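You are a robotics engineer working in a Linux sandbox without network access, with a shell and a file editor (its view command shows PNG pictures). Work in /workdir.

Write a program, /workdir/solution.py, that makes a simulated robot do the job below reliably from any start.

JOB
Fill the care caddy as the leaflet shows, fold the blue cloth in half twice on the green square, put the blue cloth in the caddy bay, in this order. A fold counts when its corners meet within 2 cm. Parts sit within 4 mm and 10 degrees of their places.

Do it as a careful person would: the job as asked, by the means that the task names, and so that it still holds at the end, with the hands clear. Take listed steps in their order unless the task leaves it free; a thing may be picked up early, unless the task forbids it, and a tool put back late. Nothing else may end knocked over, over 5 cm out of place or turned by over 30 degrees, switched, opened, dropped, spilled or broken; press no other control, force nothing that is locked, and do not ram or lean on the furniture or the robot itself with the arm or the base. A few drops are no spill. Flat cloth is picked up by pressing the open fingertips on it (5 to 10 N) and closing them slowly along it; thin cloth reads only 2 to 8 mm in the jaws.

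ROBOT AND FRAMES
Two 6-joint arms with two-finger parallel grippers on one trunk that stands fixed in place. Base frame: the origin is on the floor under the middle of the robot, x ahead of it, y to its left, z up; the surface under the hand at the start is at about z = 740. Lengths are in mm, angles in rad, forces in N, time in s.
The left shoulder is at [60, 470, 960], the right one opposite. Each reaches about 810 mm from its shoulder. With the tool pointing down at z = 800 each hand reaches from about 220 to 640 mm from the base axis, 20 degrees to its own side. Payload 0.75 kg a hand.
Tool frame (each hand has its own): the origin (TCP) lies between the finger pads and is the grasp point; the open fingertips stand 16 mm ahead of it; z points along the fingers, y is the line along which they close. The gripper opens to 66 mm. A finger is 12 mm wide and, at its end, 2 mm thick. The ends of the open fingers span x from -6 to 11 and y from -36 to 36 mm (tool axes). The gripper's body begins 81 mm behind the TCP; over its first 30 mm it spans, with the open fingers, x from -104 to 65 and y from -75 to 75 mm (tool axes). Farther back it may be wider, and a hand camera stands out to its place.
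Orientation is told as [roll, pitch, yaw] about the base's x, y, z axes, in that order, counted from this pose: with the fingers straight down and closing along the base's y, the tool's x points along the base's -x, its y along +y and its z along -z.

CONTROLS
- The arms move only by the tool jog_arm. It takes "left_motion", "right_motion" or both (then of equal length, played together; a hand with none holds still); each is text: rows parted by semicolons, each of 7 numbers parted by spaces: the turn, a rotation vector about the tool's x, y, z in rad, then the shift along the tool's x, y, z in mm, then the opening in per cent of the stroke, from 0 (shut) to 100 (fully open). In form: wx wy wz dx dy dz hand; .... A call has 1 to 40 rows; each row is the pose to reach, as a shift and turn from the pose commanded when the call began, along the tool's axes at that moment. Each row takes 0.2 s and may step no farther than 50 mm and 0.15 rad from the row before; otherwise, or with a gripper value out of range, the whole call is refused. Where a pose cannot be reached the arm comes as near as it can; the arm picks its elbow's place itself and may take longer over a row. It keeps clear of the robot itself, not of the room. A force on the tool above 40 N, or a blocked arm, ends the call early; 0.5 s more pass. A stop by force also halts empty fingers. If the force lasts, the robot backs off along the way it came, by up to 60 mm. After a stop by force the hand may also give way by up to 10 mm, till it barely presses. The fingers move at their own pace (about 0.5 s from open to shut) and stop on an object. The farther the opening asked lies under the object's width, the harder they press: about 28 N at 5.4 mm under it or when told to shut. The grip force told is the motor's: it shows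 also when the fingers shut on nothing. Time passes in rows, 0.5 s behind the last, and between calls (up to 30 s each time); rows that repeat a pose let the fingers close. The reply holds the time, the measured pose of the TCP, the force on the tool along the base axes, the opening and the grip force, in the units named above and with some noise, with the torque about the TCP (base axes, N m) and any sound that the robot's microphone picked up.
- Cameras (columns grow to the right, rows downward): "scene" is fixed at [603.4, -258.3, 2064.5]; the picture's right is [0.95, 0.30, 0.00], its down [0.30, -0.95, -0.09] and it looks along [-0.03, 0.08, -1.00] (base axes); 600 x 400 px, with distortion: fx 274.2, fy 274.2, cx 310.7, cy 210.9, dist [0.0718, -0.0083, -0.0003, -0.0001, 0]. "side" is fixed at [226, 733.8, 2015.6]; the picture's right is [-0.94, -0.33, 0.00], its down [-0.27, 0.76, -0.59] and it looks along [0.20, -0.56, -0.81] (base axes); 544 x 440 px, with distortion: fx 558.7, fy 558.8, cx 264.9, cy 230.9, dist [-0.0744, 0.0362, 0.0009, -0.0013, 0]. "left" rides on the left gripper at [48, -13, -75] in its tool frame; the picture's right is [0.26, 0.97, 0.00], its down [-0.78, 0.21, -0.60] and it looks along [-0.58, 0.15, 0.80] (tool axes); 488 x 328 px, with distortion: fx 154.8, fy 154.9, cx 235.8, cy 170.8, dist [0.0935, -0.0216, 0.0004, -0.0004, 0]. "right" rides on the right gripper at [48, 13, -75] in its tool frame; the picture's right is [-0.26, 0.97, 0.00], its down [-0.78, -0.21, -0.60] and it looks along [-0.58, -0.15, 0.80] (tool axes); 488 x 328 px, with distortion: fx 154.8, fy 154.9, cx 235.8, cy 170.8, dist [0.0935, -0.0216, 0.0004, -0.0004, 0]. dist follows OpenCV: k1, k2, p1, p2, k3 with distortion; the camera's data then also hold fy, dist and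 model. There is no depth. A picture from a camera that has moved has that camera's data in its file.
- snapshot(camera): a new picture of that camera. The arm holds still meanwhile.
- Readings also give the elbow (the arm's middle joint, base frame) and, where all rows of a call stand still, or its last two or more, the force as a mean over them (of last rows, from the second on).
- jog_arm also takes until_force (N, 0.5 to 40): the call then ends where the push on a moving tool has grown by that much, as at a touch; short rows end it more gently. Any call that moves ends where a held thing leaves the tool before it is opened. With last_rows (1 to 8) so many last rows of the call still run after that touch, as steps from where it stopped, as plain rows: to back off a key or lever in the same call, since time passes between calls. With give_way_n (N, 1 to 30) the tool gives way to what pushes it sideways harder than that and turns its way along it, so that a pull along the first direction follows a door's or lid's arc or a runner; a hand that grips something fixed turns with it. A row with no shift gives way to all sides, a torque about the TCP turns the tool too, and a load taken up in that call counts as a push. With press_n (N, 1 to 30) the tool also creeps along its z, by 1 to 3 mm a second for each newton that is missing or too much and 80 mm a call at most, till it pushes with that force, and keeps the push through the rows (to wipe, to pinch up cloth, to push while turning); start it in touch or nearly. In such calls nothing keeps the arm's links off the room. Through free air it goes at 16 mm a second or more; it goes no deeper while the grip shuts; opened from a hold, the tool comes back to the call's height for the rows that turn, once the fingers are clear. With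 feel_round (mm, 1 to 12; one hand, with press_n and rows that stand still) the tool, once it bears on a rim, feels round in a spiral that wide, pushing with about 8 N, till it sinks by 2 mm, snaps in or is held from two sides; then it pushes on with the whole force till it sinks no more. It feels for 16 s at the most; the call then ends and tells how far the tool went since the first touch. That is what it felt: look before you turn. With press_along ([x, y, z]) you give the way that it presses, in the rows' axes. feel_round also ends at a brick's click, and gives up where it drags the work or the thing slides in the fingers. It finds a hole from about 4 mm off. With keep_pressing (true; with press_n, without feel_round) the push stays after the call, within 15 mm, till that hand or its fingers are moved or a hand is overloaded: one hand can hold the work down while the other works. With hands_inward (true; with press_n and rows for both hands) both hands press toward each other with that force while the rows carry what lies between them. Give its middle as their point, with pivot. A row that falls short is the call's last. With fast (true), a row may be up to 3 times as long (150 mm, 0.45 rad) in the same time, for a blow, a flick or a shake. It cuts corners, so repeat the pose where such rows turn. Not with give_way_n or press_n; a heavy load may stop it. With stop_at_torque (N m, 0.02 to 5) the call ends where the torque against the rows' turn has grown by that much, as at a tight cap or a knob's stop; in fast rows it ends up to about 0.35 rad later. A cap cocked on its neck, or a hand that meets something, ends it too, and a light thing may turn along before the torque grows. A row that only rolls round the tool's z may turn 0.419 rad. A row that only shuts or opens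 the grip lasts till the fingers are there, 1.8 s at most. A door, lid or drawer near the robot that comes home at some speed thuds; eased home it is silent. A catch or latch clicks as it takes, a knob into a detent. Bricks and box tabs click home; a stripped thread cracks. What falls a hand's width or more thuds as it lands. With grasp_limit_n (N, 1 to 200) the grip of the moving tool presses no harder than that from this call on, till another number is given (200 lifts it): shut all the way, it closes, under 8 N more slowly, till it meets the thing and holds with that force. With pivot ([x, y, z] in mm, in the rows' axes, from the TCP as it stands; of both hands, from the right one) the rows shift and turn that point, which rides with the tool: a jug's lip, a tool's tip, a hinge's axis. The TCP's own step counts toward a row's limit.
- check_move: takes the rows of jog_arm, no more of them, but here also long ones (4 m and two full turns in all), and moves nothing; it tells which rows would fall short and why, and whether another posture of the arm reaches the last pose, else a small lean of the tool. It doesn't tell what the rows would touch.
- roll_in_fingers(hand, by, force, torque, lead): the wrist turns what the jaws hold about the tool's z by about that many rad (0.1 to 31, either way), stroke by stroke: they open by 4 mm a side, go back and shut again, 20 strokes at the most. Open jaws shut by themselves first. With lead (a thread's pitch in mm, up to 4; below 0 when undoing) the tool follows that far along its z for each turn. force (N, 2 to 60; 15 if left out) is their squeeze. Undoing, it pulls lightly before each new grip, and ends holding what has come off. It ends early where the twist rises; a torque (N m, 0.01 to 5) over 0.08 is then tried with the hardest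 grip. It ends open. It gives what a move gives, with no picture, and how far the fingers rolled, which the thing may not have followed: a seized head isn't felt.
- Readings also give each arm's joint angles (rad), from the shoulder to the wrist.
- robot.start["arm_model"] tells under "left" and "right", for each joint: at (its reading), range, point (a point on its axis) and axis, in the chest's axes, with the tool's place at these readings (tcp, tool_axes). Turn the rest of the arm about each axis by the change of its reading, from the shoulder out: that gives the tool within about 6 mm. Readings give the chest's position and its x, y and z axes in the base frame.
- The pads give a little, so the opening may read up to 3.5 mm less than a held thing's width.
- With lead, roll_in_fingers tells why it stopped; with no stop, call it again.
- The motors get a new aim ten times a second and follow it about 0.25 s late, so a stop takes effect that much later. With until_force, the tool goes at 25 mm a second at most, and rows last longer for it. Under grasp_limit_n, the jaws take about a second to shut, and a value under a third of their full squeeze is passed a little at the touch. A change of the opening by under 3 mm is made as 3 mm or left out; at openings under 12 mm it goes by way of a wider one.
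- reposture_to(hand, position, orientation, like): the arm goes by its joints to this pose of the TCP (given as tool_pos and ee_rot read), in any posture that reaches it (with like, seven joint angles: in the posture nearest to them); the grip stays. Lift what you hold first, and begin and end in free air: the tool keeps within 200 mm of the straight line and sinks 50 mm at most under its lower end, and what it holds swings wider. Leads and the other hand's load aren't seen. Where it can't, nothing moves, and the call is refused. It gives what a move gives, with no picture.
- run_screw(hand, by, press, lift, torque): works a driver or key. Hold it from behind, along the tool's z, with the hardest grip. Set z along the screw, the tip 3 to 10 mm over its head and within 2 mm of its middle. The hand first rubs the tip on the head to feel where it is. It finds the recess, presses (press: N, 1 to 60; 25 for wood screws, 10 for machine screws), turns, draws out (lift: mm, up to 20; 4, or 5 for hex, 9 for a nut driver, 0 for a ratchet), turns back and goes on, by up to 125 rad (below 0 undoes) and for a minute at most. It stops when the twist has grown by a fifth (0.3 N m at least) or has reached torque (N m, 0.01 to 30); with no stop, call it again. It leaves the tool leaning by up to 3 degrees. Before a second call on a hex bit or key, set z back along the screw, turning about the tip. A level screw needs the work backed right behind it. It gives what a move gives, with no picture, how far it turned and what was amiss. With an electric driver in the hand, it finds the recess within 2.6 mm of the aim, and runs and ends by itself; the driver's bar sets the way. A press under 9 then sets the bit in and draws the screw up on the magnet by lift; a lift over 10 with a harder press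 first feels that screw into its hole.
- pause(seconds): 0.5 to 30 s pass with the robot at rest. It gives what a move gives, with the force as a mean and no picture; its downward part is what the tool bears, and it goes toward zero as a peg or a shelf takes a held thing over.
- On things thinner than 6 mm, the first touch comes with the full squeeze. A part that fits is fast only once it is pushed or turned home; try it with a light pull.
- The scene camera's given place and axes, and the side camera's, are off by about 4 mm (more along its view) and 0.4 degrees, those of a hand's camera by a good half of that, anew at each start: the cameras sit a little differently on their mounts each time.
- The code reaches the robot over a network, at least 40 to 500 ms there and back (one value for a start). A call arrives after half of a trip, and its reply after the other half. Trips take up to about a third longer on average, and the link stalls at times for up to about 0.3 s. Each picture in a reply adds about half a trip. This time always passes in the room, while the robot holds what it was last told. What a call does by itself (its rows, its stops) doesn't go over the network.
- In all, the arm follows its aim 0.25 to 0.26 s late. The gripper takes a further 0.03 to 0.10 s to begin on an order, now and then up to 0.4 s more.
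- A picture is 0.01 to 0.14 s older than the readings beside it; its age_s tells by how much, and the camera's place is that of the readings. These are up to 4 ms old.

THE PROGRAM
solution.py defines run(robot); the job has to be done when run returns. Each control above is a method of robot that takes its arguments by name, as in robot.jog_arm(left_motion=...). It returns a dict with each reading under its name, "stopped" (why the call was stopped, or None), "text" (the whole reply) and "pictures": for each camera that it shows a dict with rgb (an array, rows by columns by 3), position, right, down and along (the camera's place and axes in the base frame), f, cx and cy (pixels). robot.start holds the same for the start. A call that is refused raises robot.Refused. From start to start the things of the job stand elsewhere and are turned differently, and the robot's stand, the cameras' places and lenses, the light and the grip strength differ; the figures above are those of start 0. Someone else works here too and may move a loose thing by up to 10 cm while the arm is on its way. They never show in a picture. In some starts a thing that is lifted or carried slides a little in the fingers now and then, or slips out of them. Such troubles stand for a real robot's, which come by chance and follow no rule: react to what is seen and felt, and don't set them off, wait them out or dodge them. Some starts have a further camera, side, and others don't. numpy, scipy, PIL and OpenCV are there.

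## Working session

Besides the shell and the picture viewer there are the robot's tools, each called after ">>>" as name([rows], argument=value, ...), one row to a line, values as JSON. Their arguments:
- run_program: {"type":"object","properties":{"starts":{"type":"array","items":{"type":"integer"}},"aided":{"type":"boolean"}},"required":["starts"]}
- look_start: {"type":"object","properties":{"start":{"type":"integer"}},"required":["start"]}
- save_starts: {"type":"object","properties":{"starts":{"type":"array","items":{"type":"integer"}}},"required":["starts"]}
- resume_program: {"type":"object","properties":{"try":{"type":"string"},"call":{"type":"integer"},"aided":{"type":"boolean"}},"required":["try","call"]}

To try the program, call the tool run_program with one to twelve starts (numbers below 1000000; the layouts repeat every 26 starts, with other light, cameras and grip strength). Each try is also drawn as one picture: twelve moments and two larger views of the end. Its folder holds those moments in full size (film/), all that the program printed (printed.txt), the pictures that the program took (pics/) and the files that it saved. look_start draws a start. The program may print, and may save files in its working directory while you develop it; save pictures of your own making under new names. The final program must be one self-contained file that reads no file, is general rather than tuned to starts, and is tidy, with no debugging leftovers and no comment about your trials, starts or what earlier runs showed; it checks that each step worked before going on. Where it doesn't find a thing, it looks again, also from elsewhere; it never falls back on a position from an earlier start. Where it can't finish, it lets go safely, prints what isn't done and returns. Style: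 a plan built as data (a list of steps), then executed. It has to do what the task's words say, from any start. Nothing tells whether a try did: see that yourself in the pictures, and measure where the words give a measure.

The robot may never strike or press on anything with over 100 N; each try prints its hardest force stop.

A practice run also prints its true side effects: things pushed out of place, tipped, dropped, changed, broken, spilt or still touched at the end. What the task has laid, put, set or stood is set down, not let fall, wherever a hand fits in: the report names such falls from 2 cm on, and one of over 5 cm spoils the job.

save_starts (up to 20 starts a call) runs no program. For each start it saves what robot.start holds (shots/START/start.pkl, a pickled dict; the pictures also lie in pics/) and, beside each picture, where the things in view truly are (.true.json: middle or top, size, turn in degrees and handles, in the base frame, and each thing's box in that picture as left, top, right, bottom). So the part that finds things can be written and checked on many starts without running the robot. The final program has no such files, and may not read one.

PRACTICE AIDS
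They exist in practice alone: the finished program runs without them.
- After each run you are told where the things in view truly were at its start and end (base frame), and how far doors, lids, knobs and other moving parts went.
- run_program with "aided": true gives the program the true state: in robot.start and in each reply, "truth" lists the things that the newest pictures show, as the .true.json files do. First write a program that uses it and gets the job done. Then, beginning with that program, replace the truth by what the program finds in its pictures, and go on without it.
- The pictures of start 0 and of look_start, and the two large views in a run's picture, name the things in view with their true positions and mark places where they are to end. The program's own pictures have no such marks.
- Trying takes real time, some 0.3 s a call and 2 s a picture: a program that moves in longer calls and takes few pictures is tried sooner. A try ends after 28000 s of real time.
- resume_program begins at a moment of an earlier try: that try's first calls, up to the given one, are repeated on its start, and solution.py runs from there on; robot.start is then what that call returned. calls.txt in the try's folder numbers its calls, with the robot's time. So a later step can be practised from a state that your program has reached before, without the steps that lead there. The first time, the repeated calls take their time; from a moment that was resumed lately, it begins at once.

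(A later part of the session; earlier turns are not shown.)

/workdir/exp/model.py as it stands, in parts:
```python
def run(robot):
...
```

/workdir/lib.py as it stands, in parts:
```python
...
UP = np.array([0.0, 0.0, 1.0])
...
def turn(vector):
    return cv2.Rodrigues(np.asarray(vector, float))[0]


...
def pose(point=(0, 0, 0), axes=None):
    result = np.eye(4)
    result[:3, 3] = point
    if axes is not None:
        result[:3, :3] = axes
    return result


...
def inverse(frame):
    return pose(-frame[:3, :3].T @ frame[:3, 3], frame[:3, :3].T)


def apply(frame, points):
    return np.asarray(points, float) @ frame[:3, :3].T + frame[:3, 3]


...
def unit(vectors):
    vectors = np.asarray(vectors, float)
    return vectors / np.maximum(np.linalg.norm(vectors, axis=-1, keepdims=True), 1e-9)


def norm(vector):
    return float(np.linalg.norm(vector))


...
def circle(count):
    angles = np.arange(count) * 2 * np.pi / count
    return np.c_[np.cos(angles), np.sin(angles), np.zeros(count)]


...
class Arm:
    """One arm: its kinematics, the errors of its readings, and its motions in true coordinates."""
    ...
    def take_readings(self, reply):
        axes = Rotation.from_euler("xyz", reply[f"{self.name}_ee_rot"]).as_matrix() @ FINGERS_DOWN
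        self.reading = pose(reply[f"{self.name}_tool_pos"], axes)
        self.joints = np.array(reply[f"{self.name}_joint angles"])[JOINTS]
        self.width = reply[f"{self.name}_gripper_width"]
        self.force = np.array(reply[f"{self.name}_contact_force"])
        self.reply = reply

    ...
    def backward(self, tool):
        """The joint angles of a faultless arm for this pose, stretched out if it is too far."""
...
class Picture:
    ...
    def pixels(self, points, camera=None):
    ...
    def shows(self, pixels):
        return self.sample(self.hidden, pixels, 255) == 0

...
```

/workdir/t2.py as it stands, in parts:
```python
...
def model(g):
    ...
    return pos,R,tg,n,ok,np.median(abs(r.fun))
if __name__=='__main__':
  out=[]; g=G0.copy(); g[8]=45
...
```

>>> run_program(starts=[7,16,2], aided=true)

```text
start 7: the program ran to its end; ended at 79 s after 33 calls; force stops 0; side effects: none; picture: runs/006_start7/film.png
truly, at the start (base frame, mm): grease tub middle [356.0, 228.0, 764.0], turned 39.0 degrees; oil bottle middle [407.0, 60.0, 785.0], turned 23.0 degrees; red nozzle brush middle [392.0, -102.0, 793.0], turned -92.0 degrees; yellow nozzle brush middle [427.0, -226.0, 793.0], turned -94.0 degrees; purple nozzle brush middle [388.0, -36.0, 793.0], turned -79.0 degrees; grease tub lid middle [385.0, 130.0, 746.0], turned -162.0 degrees; oil bottle cap middle [409.0, -152.0, 749.0], turned 113.0 degrees; blue cloth middle [618.0, -195.0, 741.0], its own corners [[468.0, -53.0, 741.0], [476.0, -334.0, 741.0], [759.0, -332.0, 741.0], [752.0, -51.0, 743.0]], 100% lying open; green square top [627.0, -565.0, 740.0], turned 90.0 degrees; caddy bay top [562.0, 50.0, 744.0], turned 90.0 degrees; care caddy middle [562.0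, 105.0, 750.0], turned -90.0 degrees
truly, at the end (base frame, mm): grease tub middle [356.0, 228.0, 764.0], turned 39.0 degrees; oil bottle middle [407.0, 60.0, 785.0], turned 23.0 degrees; red nozzle brush middle [392.0, -102.0, 793.0], turned -92.0 degrees; yellow nozzle brush middle [427.0, -226.0, 793.0], turned -94.0 degrees; purple nozzle brush middle [388.0, -36.0, 793.0], turned -79.0 degrees; grease tub lid middle [385.0, 130.0, 746.0], turned -162.0 degrees; oil bottle cap middle [409.0, -152.0, 749.0], turned 113.0 degrees; blue cloth middle [618.0, -195.0, 741.0], its own corners [[468.0, -53.0, 741.0], [476.0, -334.0, 741.0], [759.0, -332.0, 741.0], [752.0, -51.0, 743.0]], 100% lying open; green square top [627.0, -565.0, 740.0], turned 90.0 degrees; caddy bay top [562.0, 50.0, 744.0], turned 90.0 degrees; seal tin middle [522.0, 667.0, 750.0], turned -78.0 degrees; fuse carton middle [612.0, 663.0, 750.0], turned -96.0 degrees; white spares box right front ear middle [530.0, 770.0, 741.0], turned to -0.0 degrees (shut 90.0, open 0.0)
truly, parts that move: white spares box right side turns from 90 (shut) to 0 (open) degrees: -0 at the start, -0 to -0 on the way, -0 at the end; white spares box right front ear turns from 90 (shut) to 0 (open) degrees: -0 at the start, -0 to -0 on the way, -0 at the end
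   [32] None ["right hand out of reach, approached as far as the arm can: row 36 (row 36: the arm would meet the robot's body; short by 4.0 mm and 0.14 rad)"]
Traceback (most recent call last):
  File "solution.py", line 647, in g
    try: f(r)
         ~^^^
  File "solution.py", line 655, in run
    cal=calibrate(robot,L,R); th=robot.truth
  File "solution.py", line 622, in calibrate
    arm.swing(tool)
    ~~~~~~~~~^^^^^^
  File "solution.py", line 236, in swing
    self.follow(lambda s: start + s * (goal - start), speed)
    ~~~~~~~~~~~^^^^^^^^^^^^^^^^^^^^^^^^^^^^^^^^^^^^^^^^^^^^^
  File "solution.py", line 231, in follow
    return self.jog(path, **options)
           ~~~~~~~~^^^^^^^^^^^^^^^^^
  File "solution.py", line 199, in jog
    self.take_readings(self.robot.jog_arm(**{f"{self.name}_motion": ";".join(rows)}, **options))
                       ~~~~~~~~~~~~~~~~~~^^^^^^^^^^^^^^^^^^^^^^^^^^^^^^^^^^^^^^^^^^^^^^^^^^^^^^
  File "solution.py", line 638, in call
    r=getattr(s._r,n)(**kw); s.log.append((n,kw,r))
Refused: row 1 steps farther than a row can; nothing moved
wall 69 cpu 4

start 16: the program ran to its end; ended at 429 s after 177 calls; force stops 1, the hardest at 40 N; side effects: none; picture: runs/006_start16/film.png
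truly, at the start (base frame, mm): grease tub middle [307.0, 170.0, 764.0], turned -95.0 degrees; oil bottle middle [326.0, 60.0, 785.0], turned 105.0 degrees; red nozzle brush middle [300.0, -132.0, 750.0], turned -97.0 degrees; yellow nozzle brush middle [315.0, -161.0, 793.0], turned -89.0 degrees; purple nozzle brush middle [373.0, -90.0, 795.0], turned -91.0 degrees; grease tub lid middle [373.0, 167.0, 746.0], turned -103.0 degrees; oil bottle cap middle [386.0, -11.0, 749.0], turned -147.0 degrees; blue cloth middle [500.0, -215.0, 741.0], its own corners [[366.0, -60.0, 741.0], [344.0, -338.0, 741.0], [626.0, -365.0, 741.0], [646.0, -85.0, 743.0]], 100% lying open; green square top [577.0, -565.0, 740.0], turned 90.0 degrees; caddy bay top [512.0, 50.0, 744.0], turned 90.0 degrees; care caddy middle [512.0, 105.0, 750.0], turned -90.0 degrees
truly, at the end (base frame, mm): grease tub middle [307.0, 170.0, 764.0], turned -95.0 degrees; oil bottle middle [326.0, 60.0, 785.0], turned 105.0 degrees; red nozzle brush middle [300.0, -132.0, 750.0], turned -97.0 degrees; yellow nozzle brush middle [315.0, -161.0, 793.0], turned -89.0 degrees; purple nozzle brush middle [373.0, -90.0, 795.0], turned -91.0 degrees; grease tub lid middle [373.0, 167.0, 746.0], turned -103.0 degrees; oil bottle cap middle [386.0, -11.0, 749.0], turned -147.0 degrees; blue cloth middle [500.0, -215.0, 741.0], its own corners [[366.0, -60.0, 741.0], [344.0, -338.0, 741.0], [626.0, -365.0, 741.0], [646.0, -85.0, 743.0]], 100% lying open; green square top [577.0, -565.0, 740.0], turned 90.0 degrees; caddy bay top [512.0, 50.0, 744.0], turned 90.0 degrees; seal tin middle [472.0, 668.0, 750.0], turned -78.0 degrees; fuse carton middle [562.0, 663.0, 750.0], turned -96.0 degrees; care caddy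 middle [512.0, 105.0, 750.0], turned -90.0 degrees; white spares box right front ear middle [479.0, 771.0, 741.0], turned to -0.0 degrees (shut 90.0, open 0.0); filter cartridge middle [652.0, 668.0, 750.0], turned -90.0 degrees
truly, parts that move: white spares box right front ear turns from 90 (shut) to 0 (open) degrees: -0 at the start, -0 to -0 on the way, -0 at the end
 -13.3] [ -3.1   1.9 -11.8] [-2.6  1.4 -9.1] [-0.7  0.4 -1.5] [-0.6  1.6 -1.3] [ 0.2 -0.2  1.1]
[-3.7 -1.1 -6.8] [-2.6  2.7 -3. ] [-0.3  2.1 -1. ] [-0.3  0.7 -0.4] [ 0.7 -0.9  1. ] [ 1.2 -0.5  1.4]
[-4.8  2.9 -6.5] [-5.1  3.1 -6.9] [-2.6  1.2 -4.5] [ 0.3 -0.9 -1.3] [ 1.3 -1.5 -1.6] [ 0.1 -0.8 -2.6]
slack 110.6601529423418
slack 26.031785114731207
slack 86.95795499902925
slack 107.89230957670367
   [97] None ['the right wrist leant on something, up to 7 N']
   [113] None ["left hand out of reach, approached as far as the arm can: row 6 (row 6: the arm would meet the robot's body; short by 4.0 mm and 0.07 rad)"]
   [153] None ["right hand out of reach, approached as far as the arm can: row 9 (row 9: the arm would meet the robot's body; short by 5.0 mm and 0.105 rad)"]
   [155] stopped in row 4 (right hand): the force on the tool passed its limit at 40 N (the readings are from after the stop) (hand on the robot's body); the commanded pose is now the measured one ['stops so far: 1, the hardest at 40 N', "stopped in row 4 (right hand): the force on the tool passed its limit at 40 N (the readings are from after the stop) (hand on the robot's body); the commanded pose is now the measured one"]
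   [157] None ['stops so far: 1, the hardest at 40 N']
   [158] None ['stops so far: 1, the hardest at 40 N']
   [160] None ['stops so far: 1, the hardest at 40 N']
   [161] None ['stops so far: 1, the hardest at 40 N']
   [163] None ['stops so far: 1, the hardest at 40 N']
   [165] None ['stops so far: 1, the hardest at 40 N']
   [167] None ["right hand out of reach, approached as far as the arm can: row 11 (row 11: the arm would meet the robot's body; short by 3.0 mm and 0.14 rad)", 'stops so far: 1, the hardest at 40 N']
   [169] None ['stops so far: 1, the hardest at 40 N']
   [170] None ["right hand out of reach, approached as far as the arm can: row 2 (row 2: the arm would meet the robot's body; short by 3.0 mm and 0.122 rad)", 'stops so far: 1, the hardest at 40 N']
   [172] None ['stops so far: 1, the hardest at 40 N']
   [174] None ['stops so far: 1, the hardest at 40 N']
   [176] None ['stops so far: 1, the hardest at 40 N']
Traceback (most recent call last):
  File "solution.py", line 647, in g
    try: f(r)
         ~^^^
  File "solution.py", line 681, in run
    pickle.dump(out,open('out.pkl','wb'))
    ~~~~~~~~~~~^^^^^^^^^^^^^^^^^^^^^^^^^^
_pickle.PicklingError: Can't pickle <class '<run_path>.Calibration'>: import of module '<run_path>' failed
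wall 334 cpu 8

start 2: the program ran to its end; ended at 389 s after 176 calls; force stops 0; side effects: none; picture: runs/006_start2/film.png
truly, at the start (base frame, mm): grease tub middle [373.0, 237.0, 764.0], turned 151.0 degrees; oil bottle middle [304.0, 66.0, 785.0], turned 139.0 degrees; red nozzle brush middle [290.0, -78.0, 793.0], turned -102.0 degrees; yellow nozzle brush middle [313.0, -134.0, 793.0], turned -98.0 degrees; purple nozzle brush middle [417.0, -84.0, 795.0], turned -79.0 degrees; grease tub lid middle [318.0, 147.0, 746.0], turned -174.0 degrees; oil bottle cap middle [352.0, 51.0, 749.0], turned -167.0 degrees; blue cloth middle [545.0, -183.0, 741.0], its own corners [[396.0, -41.0, 741.0], [402.0, -319.0, 741.0], [685.0, -320.0, 741.0], [678.0, -40.0, 743.0]], 100% lying open; green square top [577.0, -565.0, 740.0], turned 90.0 degrees; caddy bay top [512.0, 50.0, 744.0], turned 90.0 degrees; care caddy middle [512.0, 105.0, 750.0], turned -90.0 degrees
truly, at the end (base frame, mm): grease tub middle [373.0, 237.0, 764.0], turned 151.0 degrees; oil bottle middle [304.0, 66.0, 785.0], turned 139.0 degrees; red nozzle brush middle [290.0, -78.0, 793.0], turned -102.0 degrees; yellow nozzle brush middle [313.0, -134.0, 793.0], turned -98.0 degrees; purple nozzle brush middle [417.0, -84.0, 795.0], turned -79.0 degrees; grease tub lid middle [318.0, 147.0, 746.0], turned -174.0 degrees; oil bottle cap middle [352.0, 51.0, 749.0], turned -167.0 degrees; blue cloth middle [545.0, -183.0, 741.0], its own corners [[396.0, -41.0, 741.0], [402.0, -319.0, 741.0], [685.0, -320.0, 741.0], [678.0, -40.0, 743.0]], 100% lying open; green square top [577.0, -565.0, 740.0], turned 90.0 degrees; caddy bay top [512.0, 50.0, 744.0], turned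 90.0 degrees; care caddy middle [512.0, 105.0, 750.0], turned -90.0 degrees; fuse carton middle [562.0, 663.0, 750.0], turned -96.0 degrees; filter cartridge middle [652.0, 668.0, 750.0], turned -90.0 degrees
truly, parts that move: white spares box right front ear turns from 90 (shut) to 0 (open) degrees: -0 at the start, -0 to -0 on the way, -0 at the end
   [32] None ["right hand out of reach, approached as far as the arm can: row 19 (row 19: the arm would meet the robot's body; short by 19.0 mm and 0.105 rad)"]
   [36] None ["right hand out of reach, approached as far as the arm can: row 10 (row 10: the arm would meet the robot's body; short by 14.0 mm and 0.035 rad)"]
calibrated on 17 pictures; 63% of the edges fit
6 caddy [ 3.29  4.51 10.  ] 0.146616551720085 sq [ 1.15 -0.54  0.  ] 0.05791378408398833
left [-0.84 -0.07  0.48  0.12 -1.2   0.03] [-0.38 -0.8  -0.13 -1.91  1.92  1.27] [-0.12 -0.16 -0.01]
right [-2.03 -1.03  0.57  6.54 -1.28  0.3 ] [-1.11 -1.11  0.78  0.93 -1.82 -0.88] [0.12 0.16 0.02]
[-1.8  2.6 -4.8] [-0.   0.9 -3.3] [-0.1  0.6 -3.2] [-0.2 -0.4 -3.1] [-0.  -0.7 -3. ] [-0.  -0.7 -2.8]
[-4.1  2.1 -7.9] [-4.3  2.9 -7.7] [-1.2  1.  -3.6] [ 0.5 -0.4 -3.7] [ 0.5 -0.3 -3.7] [-0.9  0.7 -3.4]
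[ -2.    2.1 -13.3] [ 0.1  1.3 -2.8] [-0.2  0.4 -1.8] [ 0.  -0.3  0.1] [ 0.1 -0.4  0.5] [ 0.3 -0.6  0.9]
[-2.3  0.7 -6.8] [-2.2  2.3 -6.8] [-1.8  1.8 -6.6] [-2.8  1.5 -7.1] [-0.6  1.8 -5.3] [ 0.1 -0.  -0.3]
[-1.8  1.5 -6. ] [-1.4  1.3 -3.3] [-0.3  0.9  0.3] [0.  1.  0.9] [0.2 0.7 1.1] [0.2 0.5 1.4]
[-3.9  1.7 -7.6] [-4.6  2.2 -6.8] [-2.2  0.9 -5. ] [-1.4  0.7 -3.7] [ 1.5  1.1 -2.3] [ 1.8 -0.1 -0.1]
slack 105.19547096877675
slack 21.6777229730062
slack 88.8758161734824
slack 109.58780325468774
   [97] None ['left hand out of reach, approached as far as the arm can: row 4 (row 4: the arm would meet the other arm; short by 11.0 mm and 0.07 rad)']
Traceback (most recent call last):
  File "solution.py", line 647, in g
    try: f(r)
         ~^^^
  File "solution.py", line 681, in run
    pickle.dump(out,open('out.pkl','wb'))
    ~~~~~~~~~~~^^^^^^^^^^^^^^^^^^^^^^^^^^
_pickle.PicklingError: Can't pickle <class '<run_path>.Calibration'>: import of module '<run_path>' failed
wall 324 cpu 8
```

```bash
cd /workdir; head -8 runs/006_start16/printed.txt; cat > t8.py <<'E'
from lib import *
import pickle
np.set_printoptions(linewidth=200,suppress=True,precision=2)
class R: pass
for s in(16,2):
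    st,log=pickle.load(open(f'runs/006_start{s}/log.pkl','rb')); r=R(); r.start=st
    A={h:Arm(r,h) for h in('left','right')}; cmd={h:A[h].reading for h in A}; D={h:[] for h in A}
    for i,(n,kw,rep) in enumerate(log):
        if n!='jog_arm': continue
        h='left' if 'left_motion' in kw else 'right'; a=A[h]; rows=np.array([[float(v) for v in x.split()] for x in kw[h+'_motion'].split(';')])
        P=[cmd[h]@pose(x[3:6],turn(x[:3])) for x in rows]; q0=a.joints; a.take_readings(rep); cmd[h]=P[-1]
        if 'would meet' in rep['text'] or rep['stopped']:
            print(i+1,h,'goal',P[-1][:3,3],P[-1][:3,2],'at',a.reading[:3,3],a.reading[:3,2],a.reading[:3,0]); cmd[h]=a.reading; D[h].append(None)
        if None in D[h]: continue
        if len(rows)>1: D[h].append((a.backward(P[-1])-a.backward(a.reading),a.joints-q0,a.joints,len(rows)))
        if s==2 and h=='left' and 40<i<62: print(i,len(rows),'lag',np.degrees(a.backward(P[-1])-a.backward(a.reading)),'moved',np.degrees(a.joints-q0))
    for h in A:
        d=[x for x in D[h] if x]; lag=np.degrees([x[0] for x in d]); mv=np.degrees([x[1] for x in d])
        print(s,h,len(d),'up',np.array([lag[mv[:,j]>3,j].mean() for j in range(6)]),np.array([lag[mv[:,j]>3,j].std() for j in range(6)]),'dn',np.array([lag[mv[:,j]<-3,j].mean() for j in range(6)]),np.array([lag[mv[:,j]<-3,j].std() for j in range(6)]))
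E
python3 t8.py 2>&1 | grep -v Warn
```

```text
   [26] None ["right hand out of reach, approached as far as the arm can: row 4 (row 4: the arm would meet the robot's body; short by 9.0 mm and 0.052 rad)"]
   [32] None ["right hand out of reach, approached as far as the arm can: row 12 (row 12: the arm would meet the robot's body; short by 22.0 mm and 0.105 rad)"]
   [36] None ["right hand out of reach, approached as far as the arm can: row 17 (row 17: the arm would meet the robot's body; short by 16.0 mm and 0.07 rad)"]
calibrated on 17 pictures; 70% of the edges fit
7 caddy [11.3   3.94 10.  ] 0.004521880963080956 sq [10.89  0.58  0.  ] 0.17048539781825428
left [-0.32 -0.3  -0.32  0.2  -2.14 -0.48] [-0.8   1.13 -2.03 -1.05  1.2   2.29] [-0.01  0.27 -0.01]
right [ 0.22 -0.38  0.57 -0.41 -4.31  0.95] [-2.1  -0.44 -0.16 -1.53 -1.12 -0.14] [0.06 0.37 0.01]
[-4.1  2.1 -8. ] [-1.3 -0.7 -3. ] [-0.2 -1.5 -1.1] [ 0.3 -1.8 -1.1] [-0.2 -1.  -2.5] [-1.1  1.3 -6.3]
26 right goal [ 160.38 -551.15  906.77] [ 0.61 -0.23 -0.76] at [ 157.4 -555.2  935.3] [ 0.55 -0.04 -0.83] [-0.08  0.99 -0.1 ]
32 right goal [  82.67 -384.01  974.97] [ 0.46  0.51 -0.73] at [  12.3 -558.4  957.2] [-0.41 -0.04 -0.91] [-0.41  0.9   0.15]
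36 right goal [  76.98 -445.55  973.27] [ 0.48 -0.   -0.88] at [  38.9 -411.   984.2] [ 0.34 -0.21 -0.91] [-0.82 -0.54 -0.18]
113 left goal [289.17 249.36 878.52] [ 0.11 -0.63 -0.77] at [210.2 271.2 858.8] [ 0.48 -0.06 -0.87] [ 0.1  -0.99  0.13]
153 right goal [ 290.85 -226.68  886.31] [ 0.06  0.67 -0.74] at [ 212.8 -253.2  858.9] [ 0.4   0.04 -0.91] [0.36 0.91 0.2 ]
155 right goal [ 339.11 -101.4   881.41] [-0.25 -0.33 -0.91] at [ 214.3 -251.3  858.8] [ 0.4   0.   -0.92] [0.41 0.89 0.18]
167 right goal [ 351.99 -221.31  881.21] [ 0.11  0.65 -0.75] at [ 181.2 -326.1  854.4] [ 0.34 -0.05 -0.94] [-0.93  0.14 -0.34]
170 right goal [ 383.65 -266.98  883.11] [ 0.1   0.66 -0.74] at [ 181.  -325.6  854.4] [ 0.33 -0.05 -0.94] [-0.93  0.15 -0.34]
16 left 28 up [ 0.26  0.38  0.12 -0.51  0.28  0.45] [0.22 0.32 0.18 0.6  0.38 0.59] dn [-0.08 -0.74 -0.33 -0.25 -0.15  0.05] [0.45 0.23 0.46 0.67 0.29 0.41]
16 right 6 up [0.19 0.3  0.11 0.14 0.05 0.2 ] [0.2  0.25 0.3  0.23 0.07 0.32] dn [ 0.21 -0.97 -0.61 -0.18 -0.34  0.21] [0.33 0.21 0.29 0.34 0.34 0.59]
32 right goal [  66.91 -378.04  974.91] [ 0.37  0.55 -0.75] at [ -52.1 -562.5  951.1] [-0.69  0.06 -0.72] [-0.2   0.94  0.27]
36 right goal [  67.91 -427.53  974.19] [ 0.44  0.1  -0.89] at [  64.  -359.1  936.9] [ 0.16 -0.   -0.99] [-0.77 -0.63 -0.13]
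41 1 lag [ 0.22 -0.19 -0.08 -0.43 -0.38  0.29] moved [0.   0.   0.   0.11 0.   0.  ]
42 1 lag [ 0.1  -0.52  0.04 -0.21 -0.35  0.1 ] moved [ 0.23  0.   -0.11 -0.17 -0.11  0.29]
43 1 lag [ 0.04 -0.91  0.29 -0.17 -0.41 -0.04] moved [0.   0.   0.   0.   0.   0.11]
44 1 lag [-0.04 -1.19  0.38 -0.08 -0.31 -0.2 ] moved [0. 0. 0. 0. 0. 0.]
45 6 lag [-0.18  0.36  0.27 -0.6   0.02  0.38] moved [-0.11  4.47  3.09  0.17 -6.99 -0.34]
46 1 lag [-0.18 -0.04 -0.15 -0.6  -0.14  0.33] moved [ 0.    0.   -0.11 -0.11  0.4   0.34]
47 1 lag [-0.21 -0.46  0.27 -0.44 -0.7   0.21] moved [ 0.    0.   -0.86 -0.17  0.52  0.  ]
48 1 lag [-0.24 -0.88  0.43 -0.32 -0.35  0.27] moved [ 0.    0.    0.17  0.11 -0.92 -0.23]
49 1 lag [-0.27 -1.29  0.59 -0.21 -0.16  0.3 ] moved [0. 0. 0. 0. 0. 0.]
50 1 lag [-0.24 -1.39  0.2  -0.27  0.22  0.27] moved [-0.11 -0.17  0.29  0.    0.    0.23]
51 9 lag [ 0.11 -1.32 -0.25 -0.71  0.05  0.41] moved [  0.4   -3.32   2.41 -25.32  -9.91  46.58]
52 1 lag [ 0.15 -1.32 -0.32 -0.37  0.07  0.13] moved [ 0.   -0.97 -0.06 -0.17  0.11  0.  ]
53 1 lag [ 0.12 -1.51 -0.18 -0.34 -0.16 -0.06] moved [ 0.11  0.   -0.23  0.06  0.29  0.11]
54 1 lag [ 0.09 -1.49 -0.13 -0.34 -0.2  -0.07] moved [ 0.   -0.23  0.    0.11 -0.06 -0.29]
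55 1 lag [ 0.06 -1.5  -0.   -0.36 -0.33 -0.06] moved [0. 0. 0. 0. 0. 0.]
56 1 lag [ 0.04 -1.45  0.04 -0.34 -0.28 -0.09] moved [ 0.    0.    0.    0.   -0.11  0.  ]
57 7 lag [-0.18  0.24  0.6  -1.17 -0.14  0.65] moved [ 0.    6.25  1.6  -3.9  -6.3   5.39]
58 1 lag [-0.21 -0.24  0.46 -0.77 -0.36  0.34] moved [ 0.    0.    0.   -0.52  0.29  0.17]
59 1 lag [-0.19 -0.7   0.32 -0.65 -0.29  0.26] moved [ 0.    0.    0.   -0.11 -0.17  0.  ]
60 1 lag [-0.18 -1.17  0.25 -1.15 -0.46  0.79] moved [ 0.    0.   -0.11  0.8   0.29 -0.69]
61 1 lag [-0.16 -1.58  0.16 -0.44 -0.33  0.17] moved [-0.11  0.    0.   -1.09 -0.29  1.03]
97 left goal [224.49  11.83 946.32] [ 0.32 -0.11 -0.94] at [385.6  91.6 933.2] [-0.05 -0.22 -0.97] [-0.08  0.97 -0.22]
2 left 20 up [ 0.16  0.43  0.16 -0.34  0.12  0.32] [0.14 0.13 0.22 0.48 0.2  0.36] dn [-0.14 -0.65 -0.47 -0.57 -0.12  0.04] [0.16 0.5  0.16 0.52 0.27 0.38]
2 right 9 up [0.12 0.12 0.11 0.09 0.23 0.73] [0.23 0.35 0.54 0.16 0.08 0.72] dn [-0.26 -0.82 -0.84 -0.83 -0.2  -0.1 ] [0.37 0.47 0.37 0.8  0.36 0.48]
```

```bash
cd /workdir; cat > dev/replay.py <<'E'
import pickle
class Done(BaseException): pass
class Replay:
    class Refused(Exception): pass
    def __init__(s,run):
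        s.start,s.log=pickle.load(open(f'/workdir/runs/{run}/log.pkl','rb')); s.i=0; s.truth={t['name']:t for t in s.start.get('truth',[])}
    def __reduce__(s): return (dict,())
    def __getattr__(s,n):
        if n.startswith('_'): raise AttributeError(n)
        def call(**kw):
            if s.i>=len(s.log): raise Done()
            m,k,r=s.log[s.i]; s.i+=1
            if m!=n: print('replay diverged at',s.i,m,n); raise Done()
            for t in r.get('truth',[]) or []: s.truth[t['name']]=t
            return r
        return call
E
cat > t9.py <<'E'
from lib import *
import sys,pickle,os; sys.path.insert(0,'dev')
from replay import *
exec(open('exp/model.py').read())
for s in(16,2):
    run(Replay(f'006_start{s}')); os.rename('out.pkl',f'model{s}.pkl')
E
python3 t9.py >/dev/null; cat > t10.py <<'E'
from lib import *
import pickle
def im(p): return (p.rgb[...,::-1]*220).clip(0,255).astype(np.uint8)
o=pickle.load(open('model2.pkl','rb'))
ims=[im(p) for p in o['open']]+[im(o['open'][0])*0]+[im(p) for p,_ in o['grip']]
cv2.imwrite('v/a.png',np.vstack([np.hstack(ims[i:i+3]) for i in range(0,12,3)]))
rows=[]
for s in (2,16):
  o=pickle.load(open(f'model{s}.pkl','rb')); off=(o['cal'].caddy[:3,3]-o['truth']['care caddy']['centre'])*[1,1,0]; cr=[]
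  for n,p in o['parts']:
    c=np.array(o['truth'][n]['centre'])+off; u=p.pixels(c); cr.append(cv2.resize(cv2.getRectSubPix(im(p),(84,84),tuple(u)),None,fx=2.5,fy=2.5,interpolation=cv2.INTER_CUBIC))
  rows+=[np.hstack(cr[k::4]) for k in range(4)]
cv2.imwrite('v/b.png',np.vstack(rows))
E
python3 t10.py
```

```text
(no output)
```

View /workdir/v/a.png

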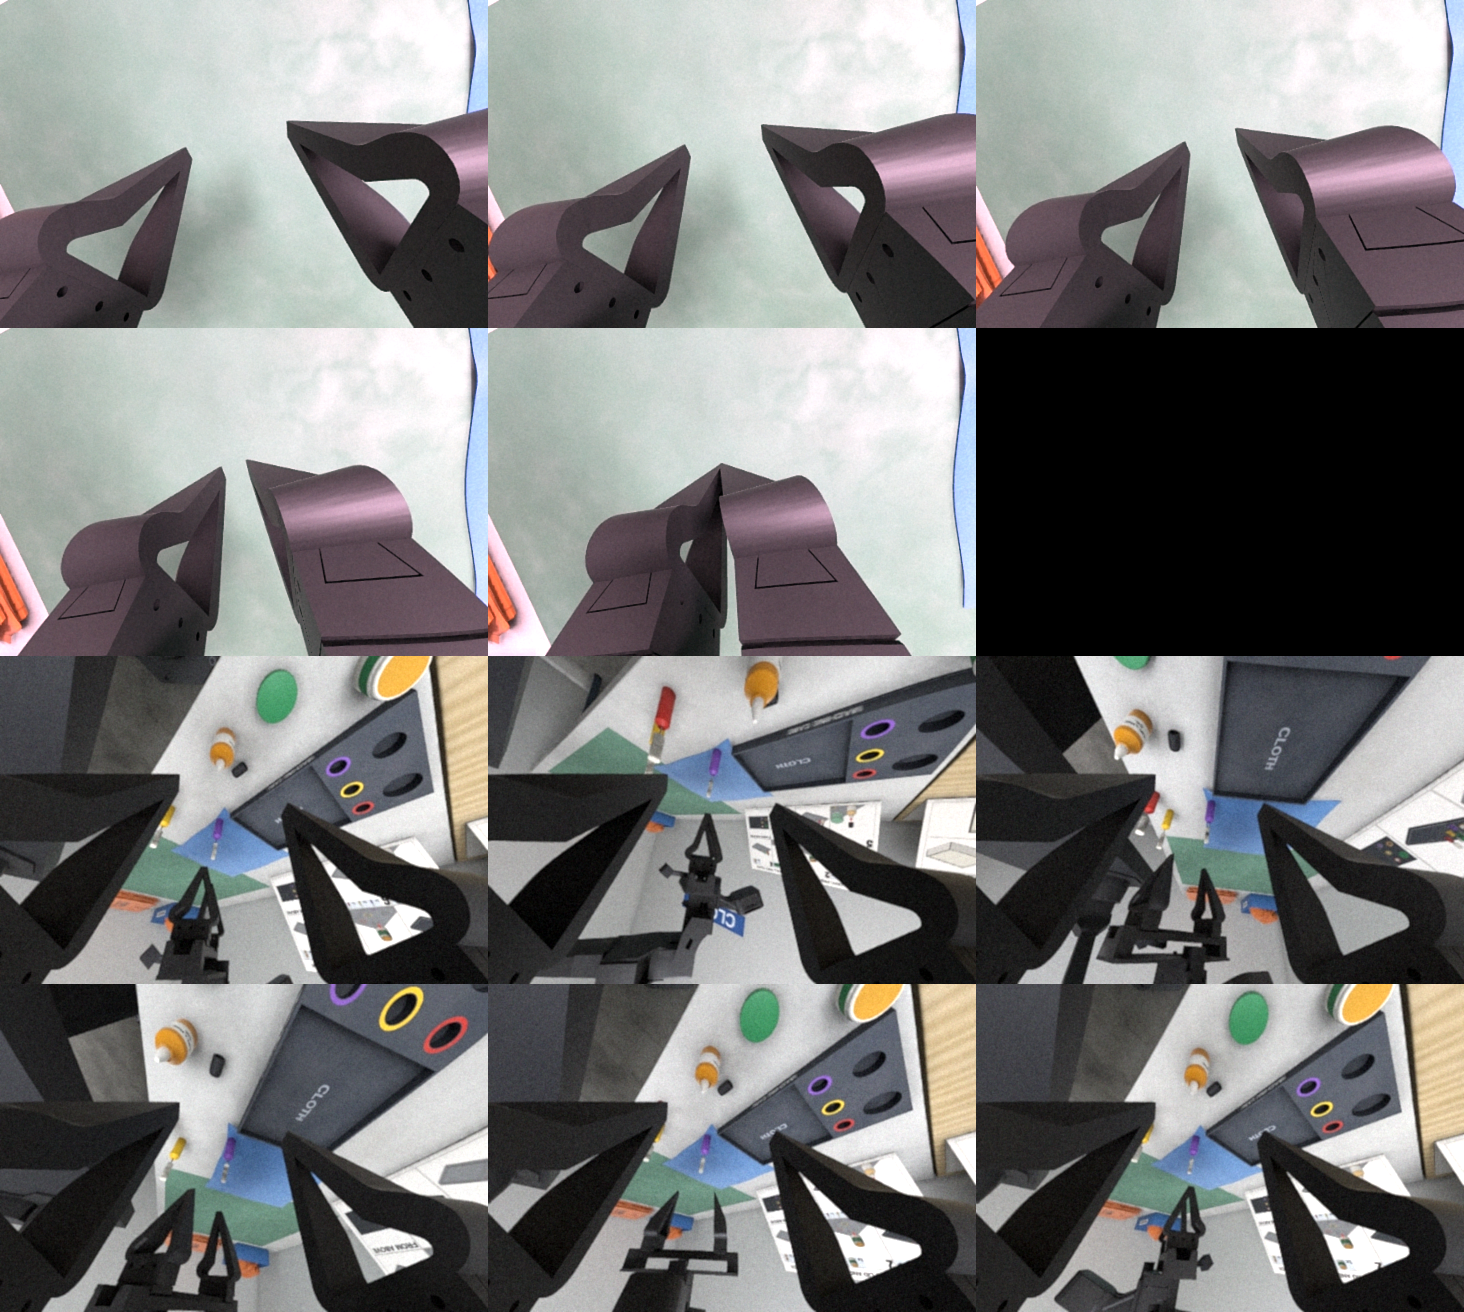

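View /workdir/v/b.png

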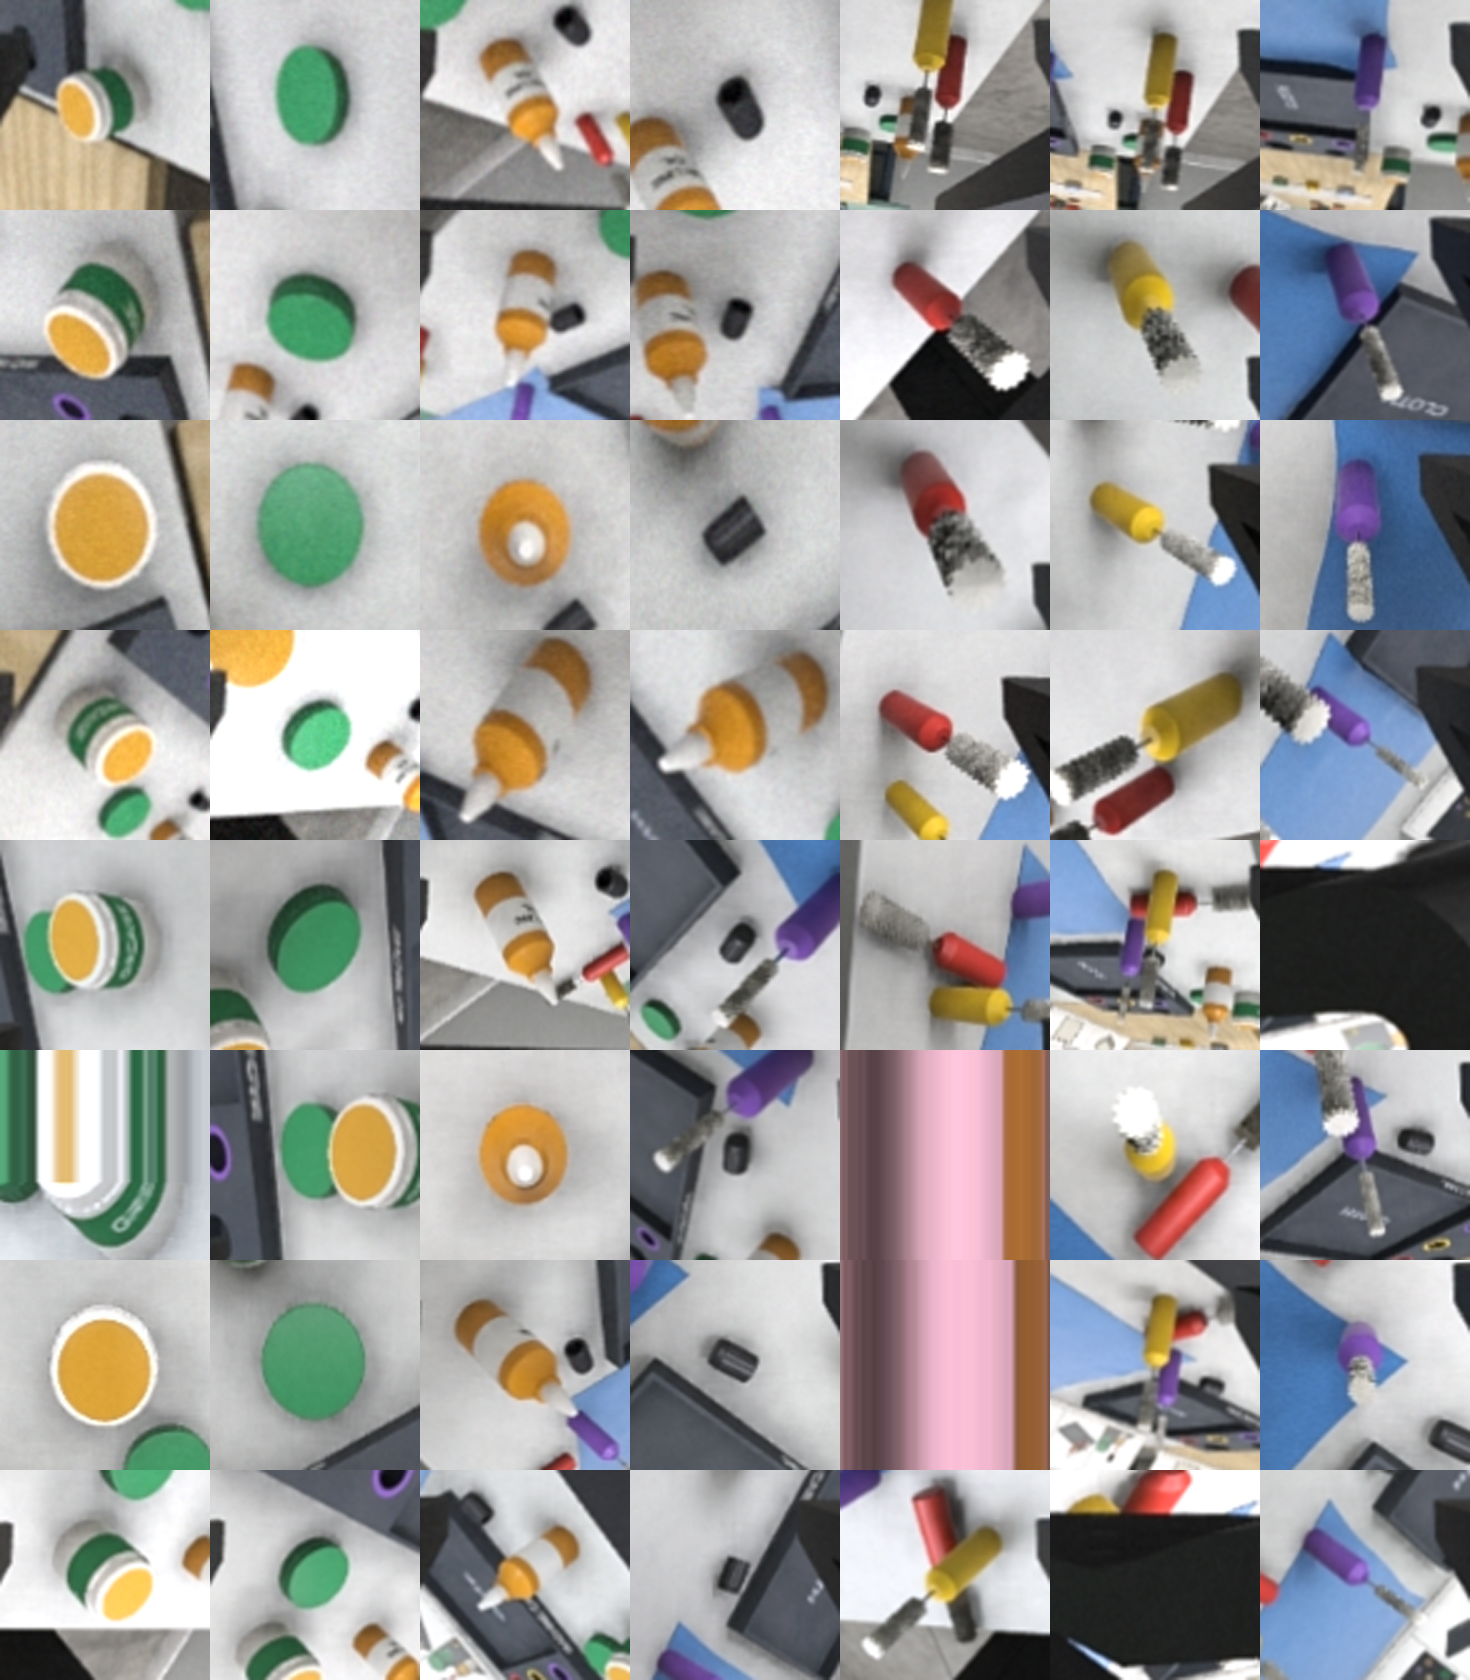

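```bash
cd /workdir; cat > t11.py <<'E'
from lib import *
import pickle
def rect(p,O,U,V,ur,vr,res,gain=220,gam=1,grid=10):
    u,v=np.meshgrid(np.arange(*ur,res),np.arange(vr[1],vr[0],-res))
    P=O+u[...,None]*U+v[...,None]*V; uv=p.pixels(P).astype(np.float32)
    im=cv2.remap(p.rgb,uv[...,0],uv[...,1],cv2.INTER_CUBIC).clip(0,9)**gam; im=(im[...,::-1]*gain).clip(0,255).astype(np.uint8).copy()
    for a in range(-200,201,grid):
        x=int((a-ur[0])/res); y=int((vr[1]-a)/res)
        if a%(2*grid)==0: cv2.putText(im,str(a),(x-8,10),0,.33,(255,0,0),1); cv2.putText(im,str(a),(0,y+3),0,.33,(255,0,0),1)
        for b in range(-200,201,grid): cv2.circle(im,(x,int((vr[1]-b)/res)),1,(255,255,0) if a*b else (0,0,255),-1)
    return im
if __name__=='__main__':
  o=pickle.load(open('model2.pkl','rb')); ims=[]
  for p,T in o['grip']: print(apply(inverse(T),p.camera[:3,3]).round())
  for k,ax in((1,0),(5,0),(4,1),(2,1)):
    p,T=o['grip'][k]; ims.append(rect(p,T[:3,3],T[:3,ax],-T[:3,2],(-120,100),(-30,170),.5,gam=.6))
  top=np.hstack(ims); ims=[]
  for s,k in((2,0),(2,3),(2,5),(2,8),(16,8),(2,16),(2,20),(2,24)):
    o=pickle.load(open(f'model{s}.pkl','rb')); off=(o['cal'].caddy[:3,3]-o['truth']['care caddy']['centre'])*[1,1,0]
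    n,p=o['parts'][k]; c=np.array(o['truth'][n]['centre'])+off; c[2]=o['truth'][n]['foot_top_z'][0]; d=c-p.camera[:3,3]; print(n,np.degrees(np.arctan2(-d[2],norm(d[:2]))).round(),round(norm(d)))
    ims.append(rect(p,c,unit(np.cross(d,UP)),UP,(-27.5,27.5),(-15,125),.25))
  cv2.imwrite('v/a.png',np.vstack([top,np.hstack(ims)]))
E
python3 t11.py
```

```text
[-51. 251. -91.]
[ 13. 278. -49.]
[-190.  149.  -87.]
[-130.  159.  -84.]
[-271.  -64.  -91.]
[ -33. -276.  -86.]
grease tub 43.0 289
grease tub 47.0 258
grease tub lid 42.0 247
oil bottle 39.0 276
oil bottle 38.0 271
red nozzle brush 30.0 323
yellow nozzle brush 31.0 321
purple nozzle brush 31.0 317
```

View /workdir/v/a.png

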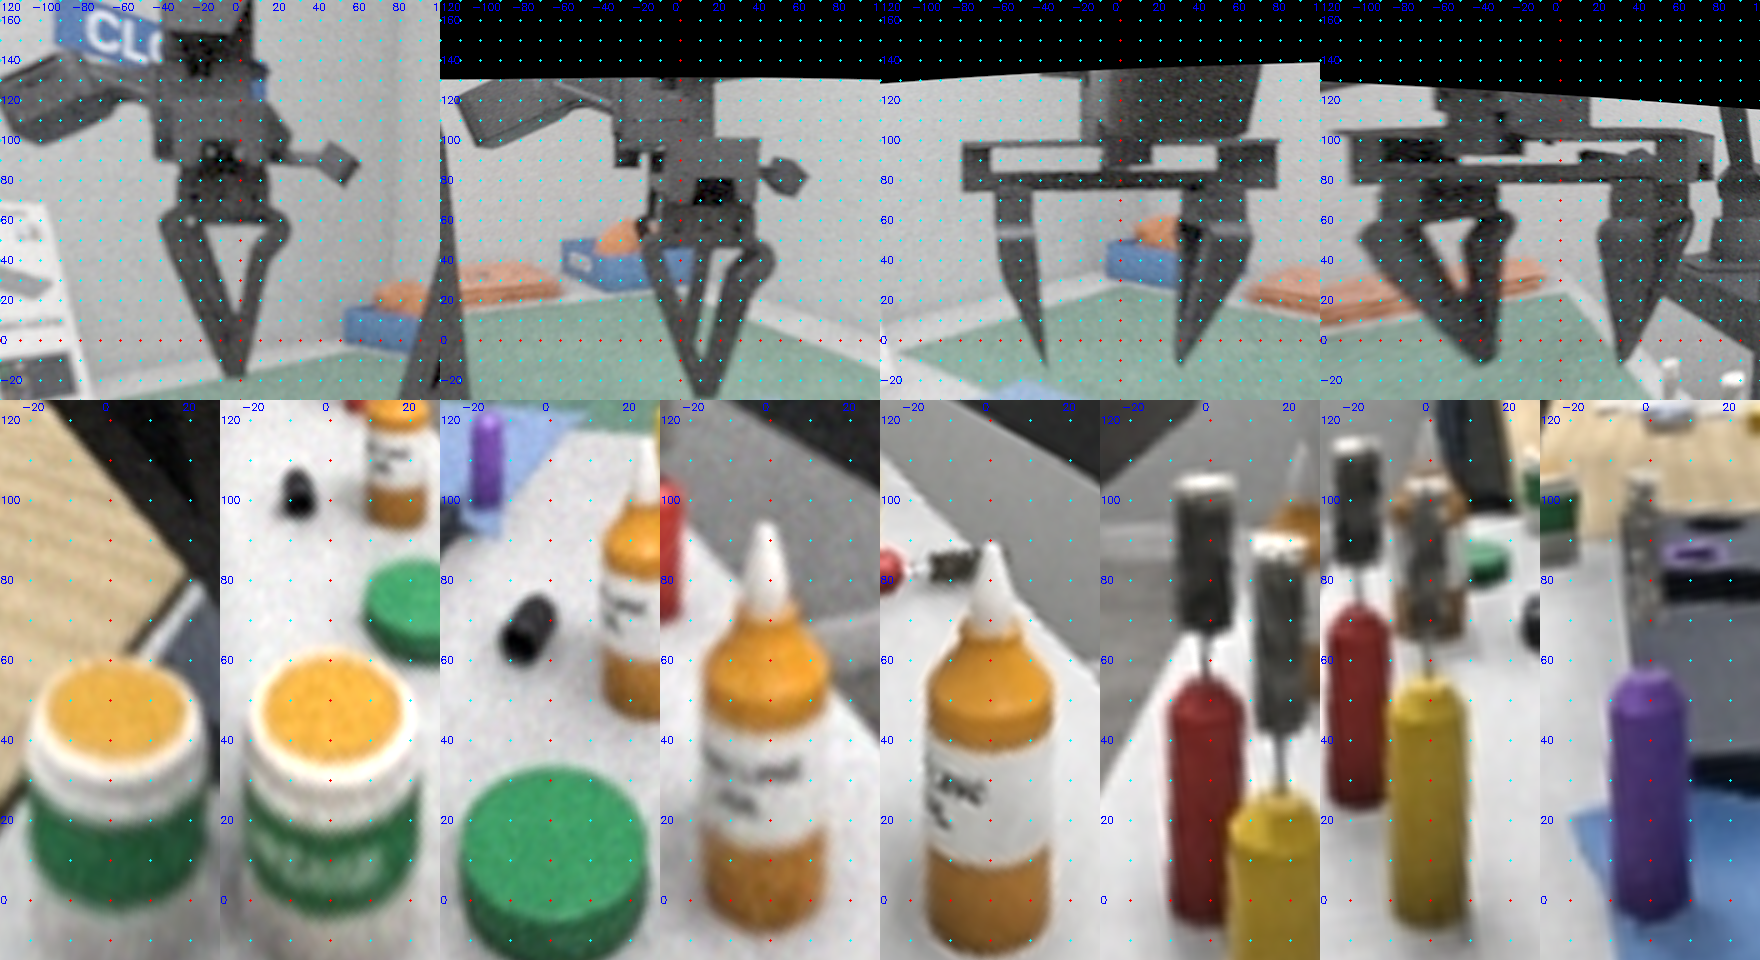

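```bash
cd /workdir; cat > t12.py <<'E'
from lib import *
import pickle,json
np.set_printoptions(linewidth=200,suppress=True,precision=2)
st,log=pickle.load(open('runs/006_start2/log.pkl','rb'))
o=pickle.load(open('model2.pkl','rb'))
raw=[r['pictures'][k['camera']]['rgb'] for n,k,r in log if n=='snapshot']
P=o['cal'].pictures+o['open']+[p for p,_ in o['grip']]+[p for _,p in o['parts']]
for p,im in list(zip(P,raw))[::2]:
    out=[]
    for X in([330,200,740],[660,150,740],[450,-450,740],[520,-200,741]):
        u=p.pixels(np.array([X],float)); out.append(cv2.getRectSubPix(im,(5,5),tuple(u[0])).mean((0,1)).round() if p.shows(u)[0] else '-')
    print(p.arm.name,*out)
E
python3 t12.py
```

```text
left - [181. 178. 177.] [ 90. 118. 105.] [121. 141. 180.]
left - [175. 170. 171.] - -
left [163. 160. 161.] [179. 176. 176.] - [100. 126. 166.]
left [179. 177. 177.] - - -
right - [193. 193. 196.] - -
right [204. 205. 208.] [106. 107. 112.] - -
right - - - -
right - - - -
right - [162. 163. 167.] - [159. 196. 248.]
right - - [114. 143. 134.] -
right - - [120. 150. 140.] -
left [168. 164. 165.] [178. 175. 174.] [ 80. 104.  93.] [ 77.  97. 130.]
left - [156. 153. 153.] [76. 99. 88.] [ 62.  82. 115.]
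left - [170. 166. 166.] [74. 98. 87.] [ 72.  93. 125.]
left [190. 186. 187.] [138. 135. 139.] - -
left [179. 175. 176.] [189. 185. 187.] - -
left [178. 174. 175.] [112. 110. 114.] - -
left [165. 162. 164.] - - [104. 131. 171.]
left [148. 145. 146.] - - [114. 135. 171.]
left - - [ 98. 128. 113.] [115. 127. 146.]
left - - - [126. 149. 190.]
left - [119. 115. 115.] - [ 83. 114. 155.]
right [148. 176. 162.] [186. 187. 190.] - [ 94. 129. 177.]
right - [189. 190. 193.] - [ 89. 126. 177.]
right [151. 174. 162.] [182. 183. 187.] - [104. 138. 185.]
right - - [ 93. 126. 113.] -
right [148. 175. 162.] - - [ 87. 125. 177.]
right - - [ 86. 116. 104.] [ 63.  91. 132.]
```

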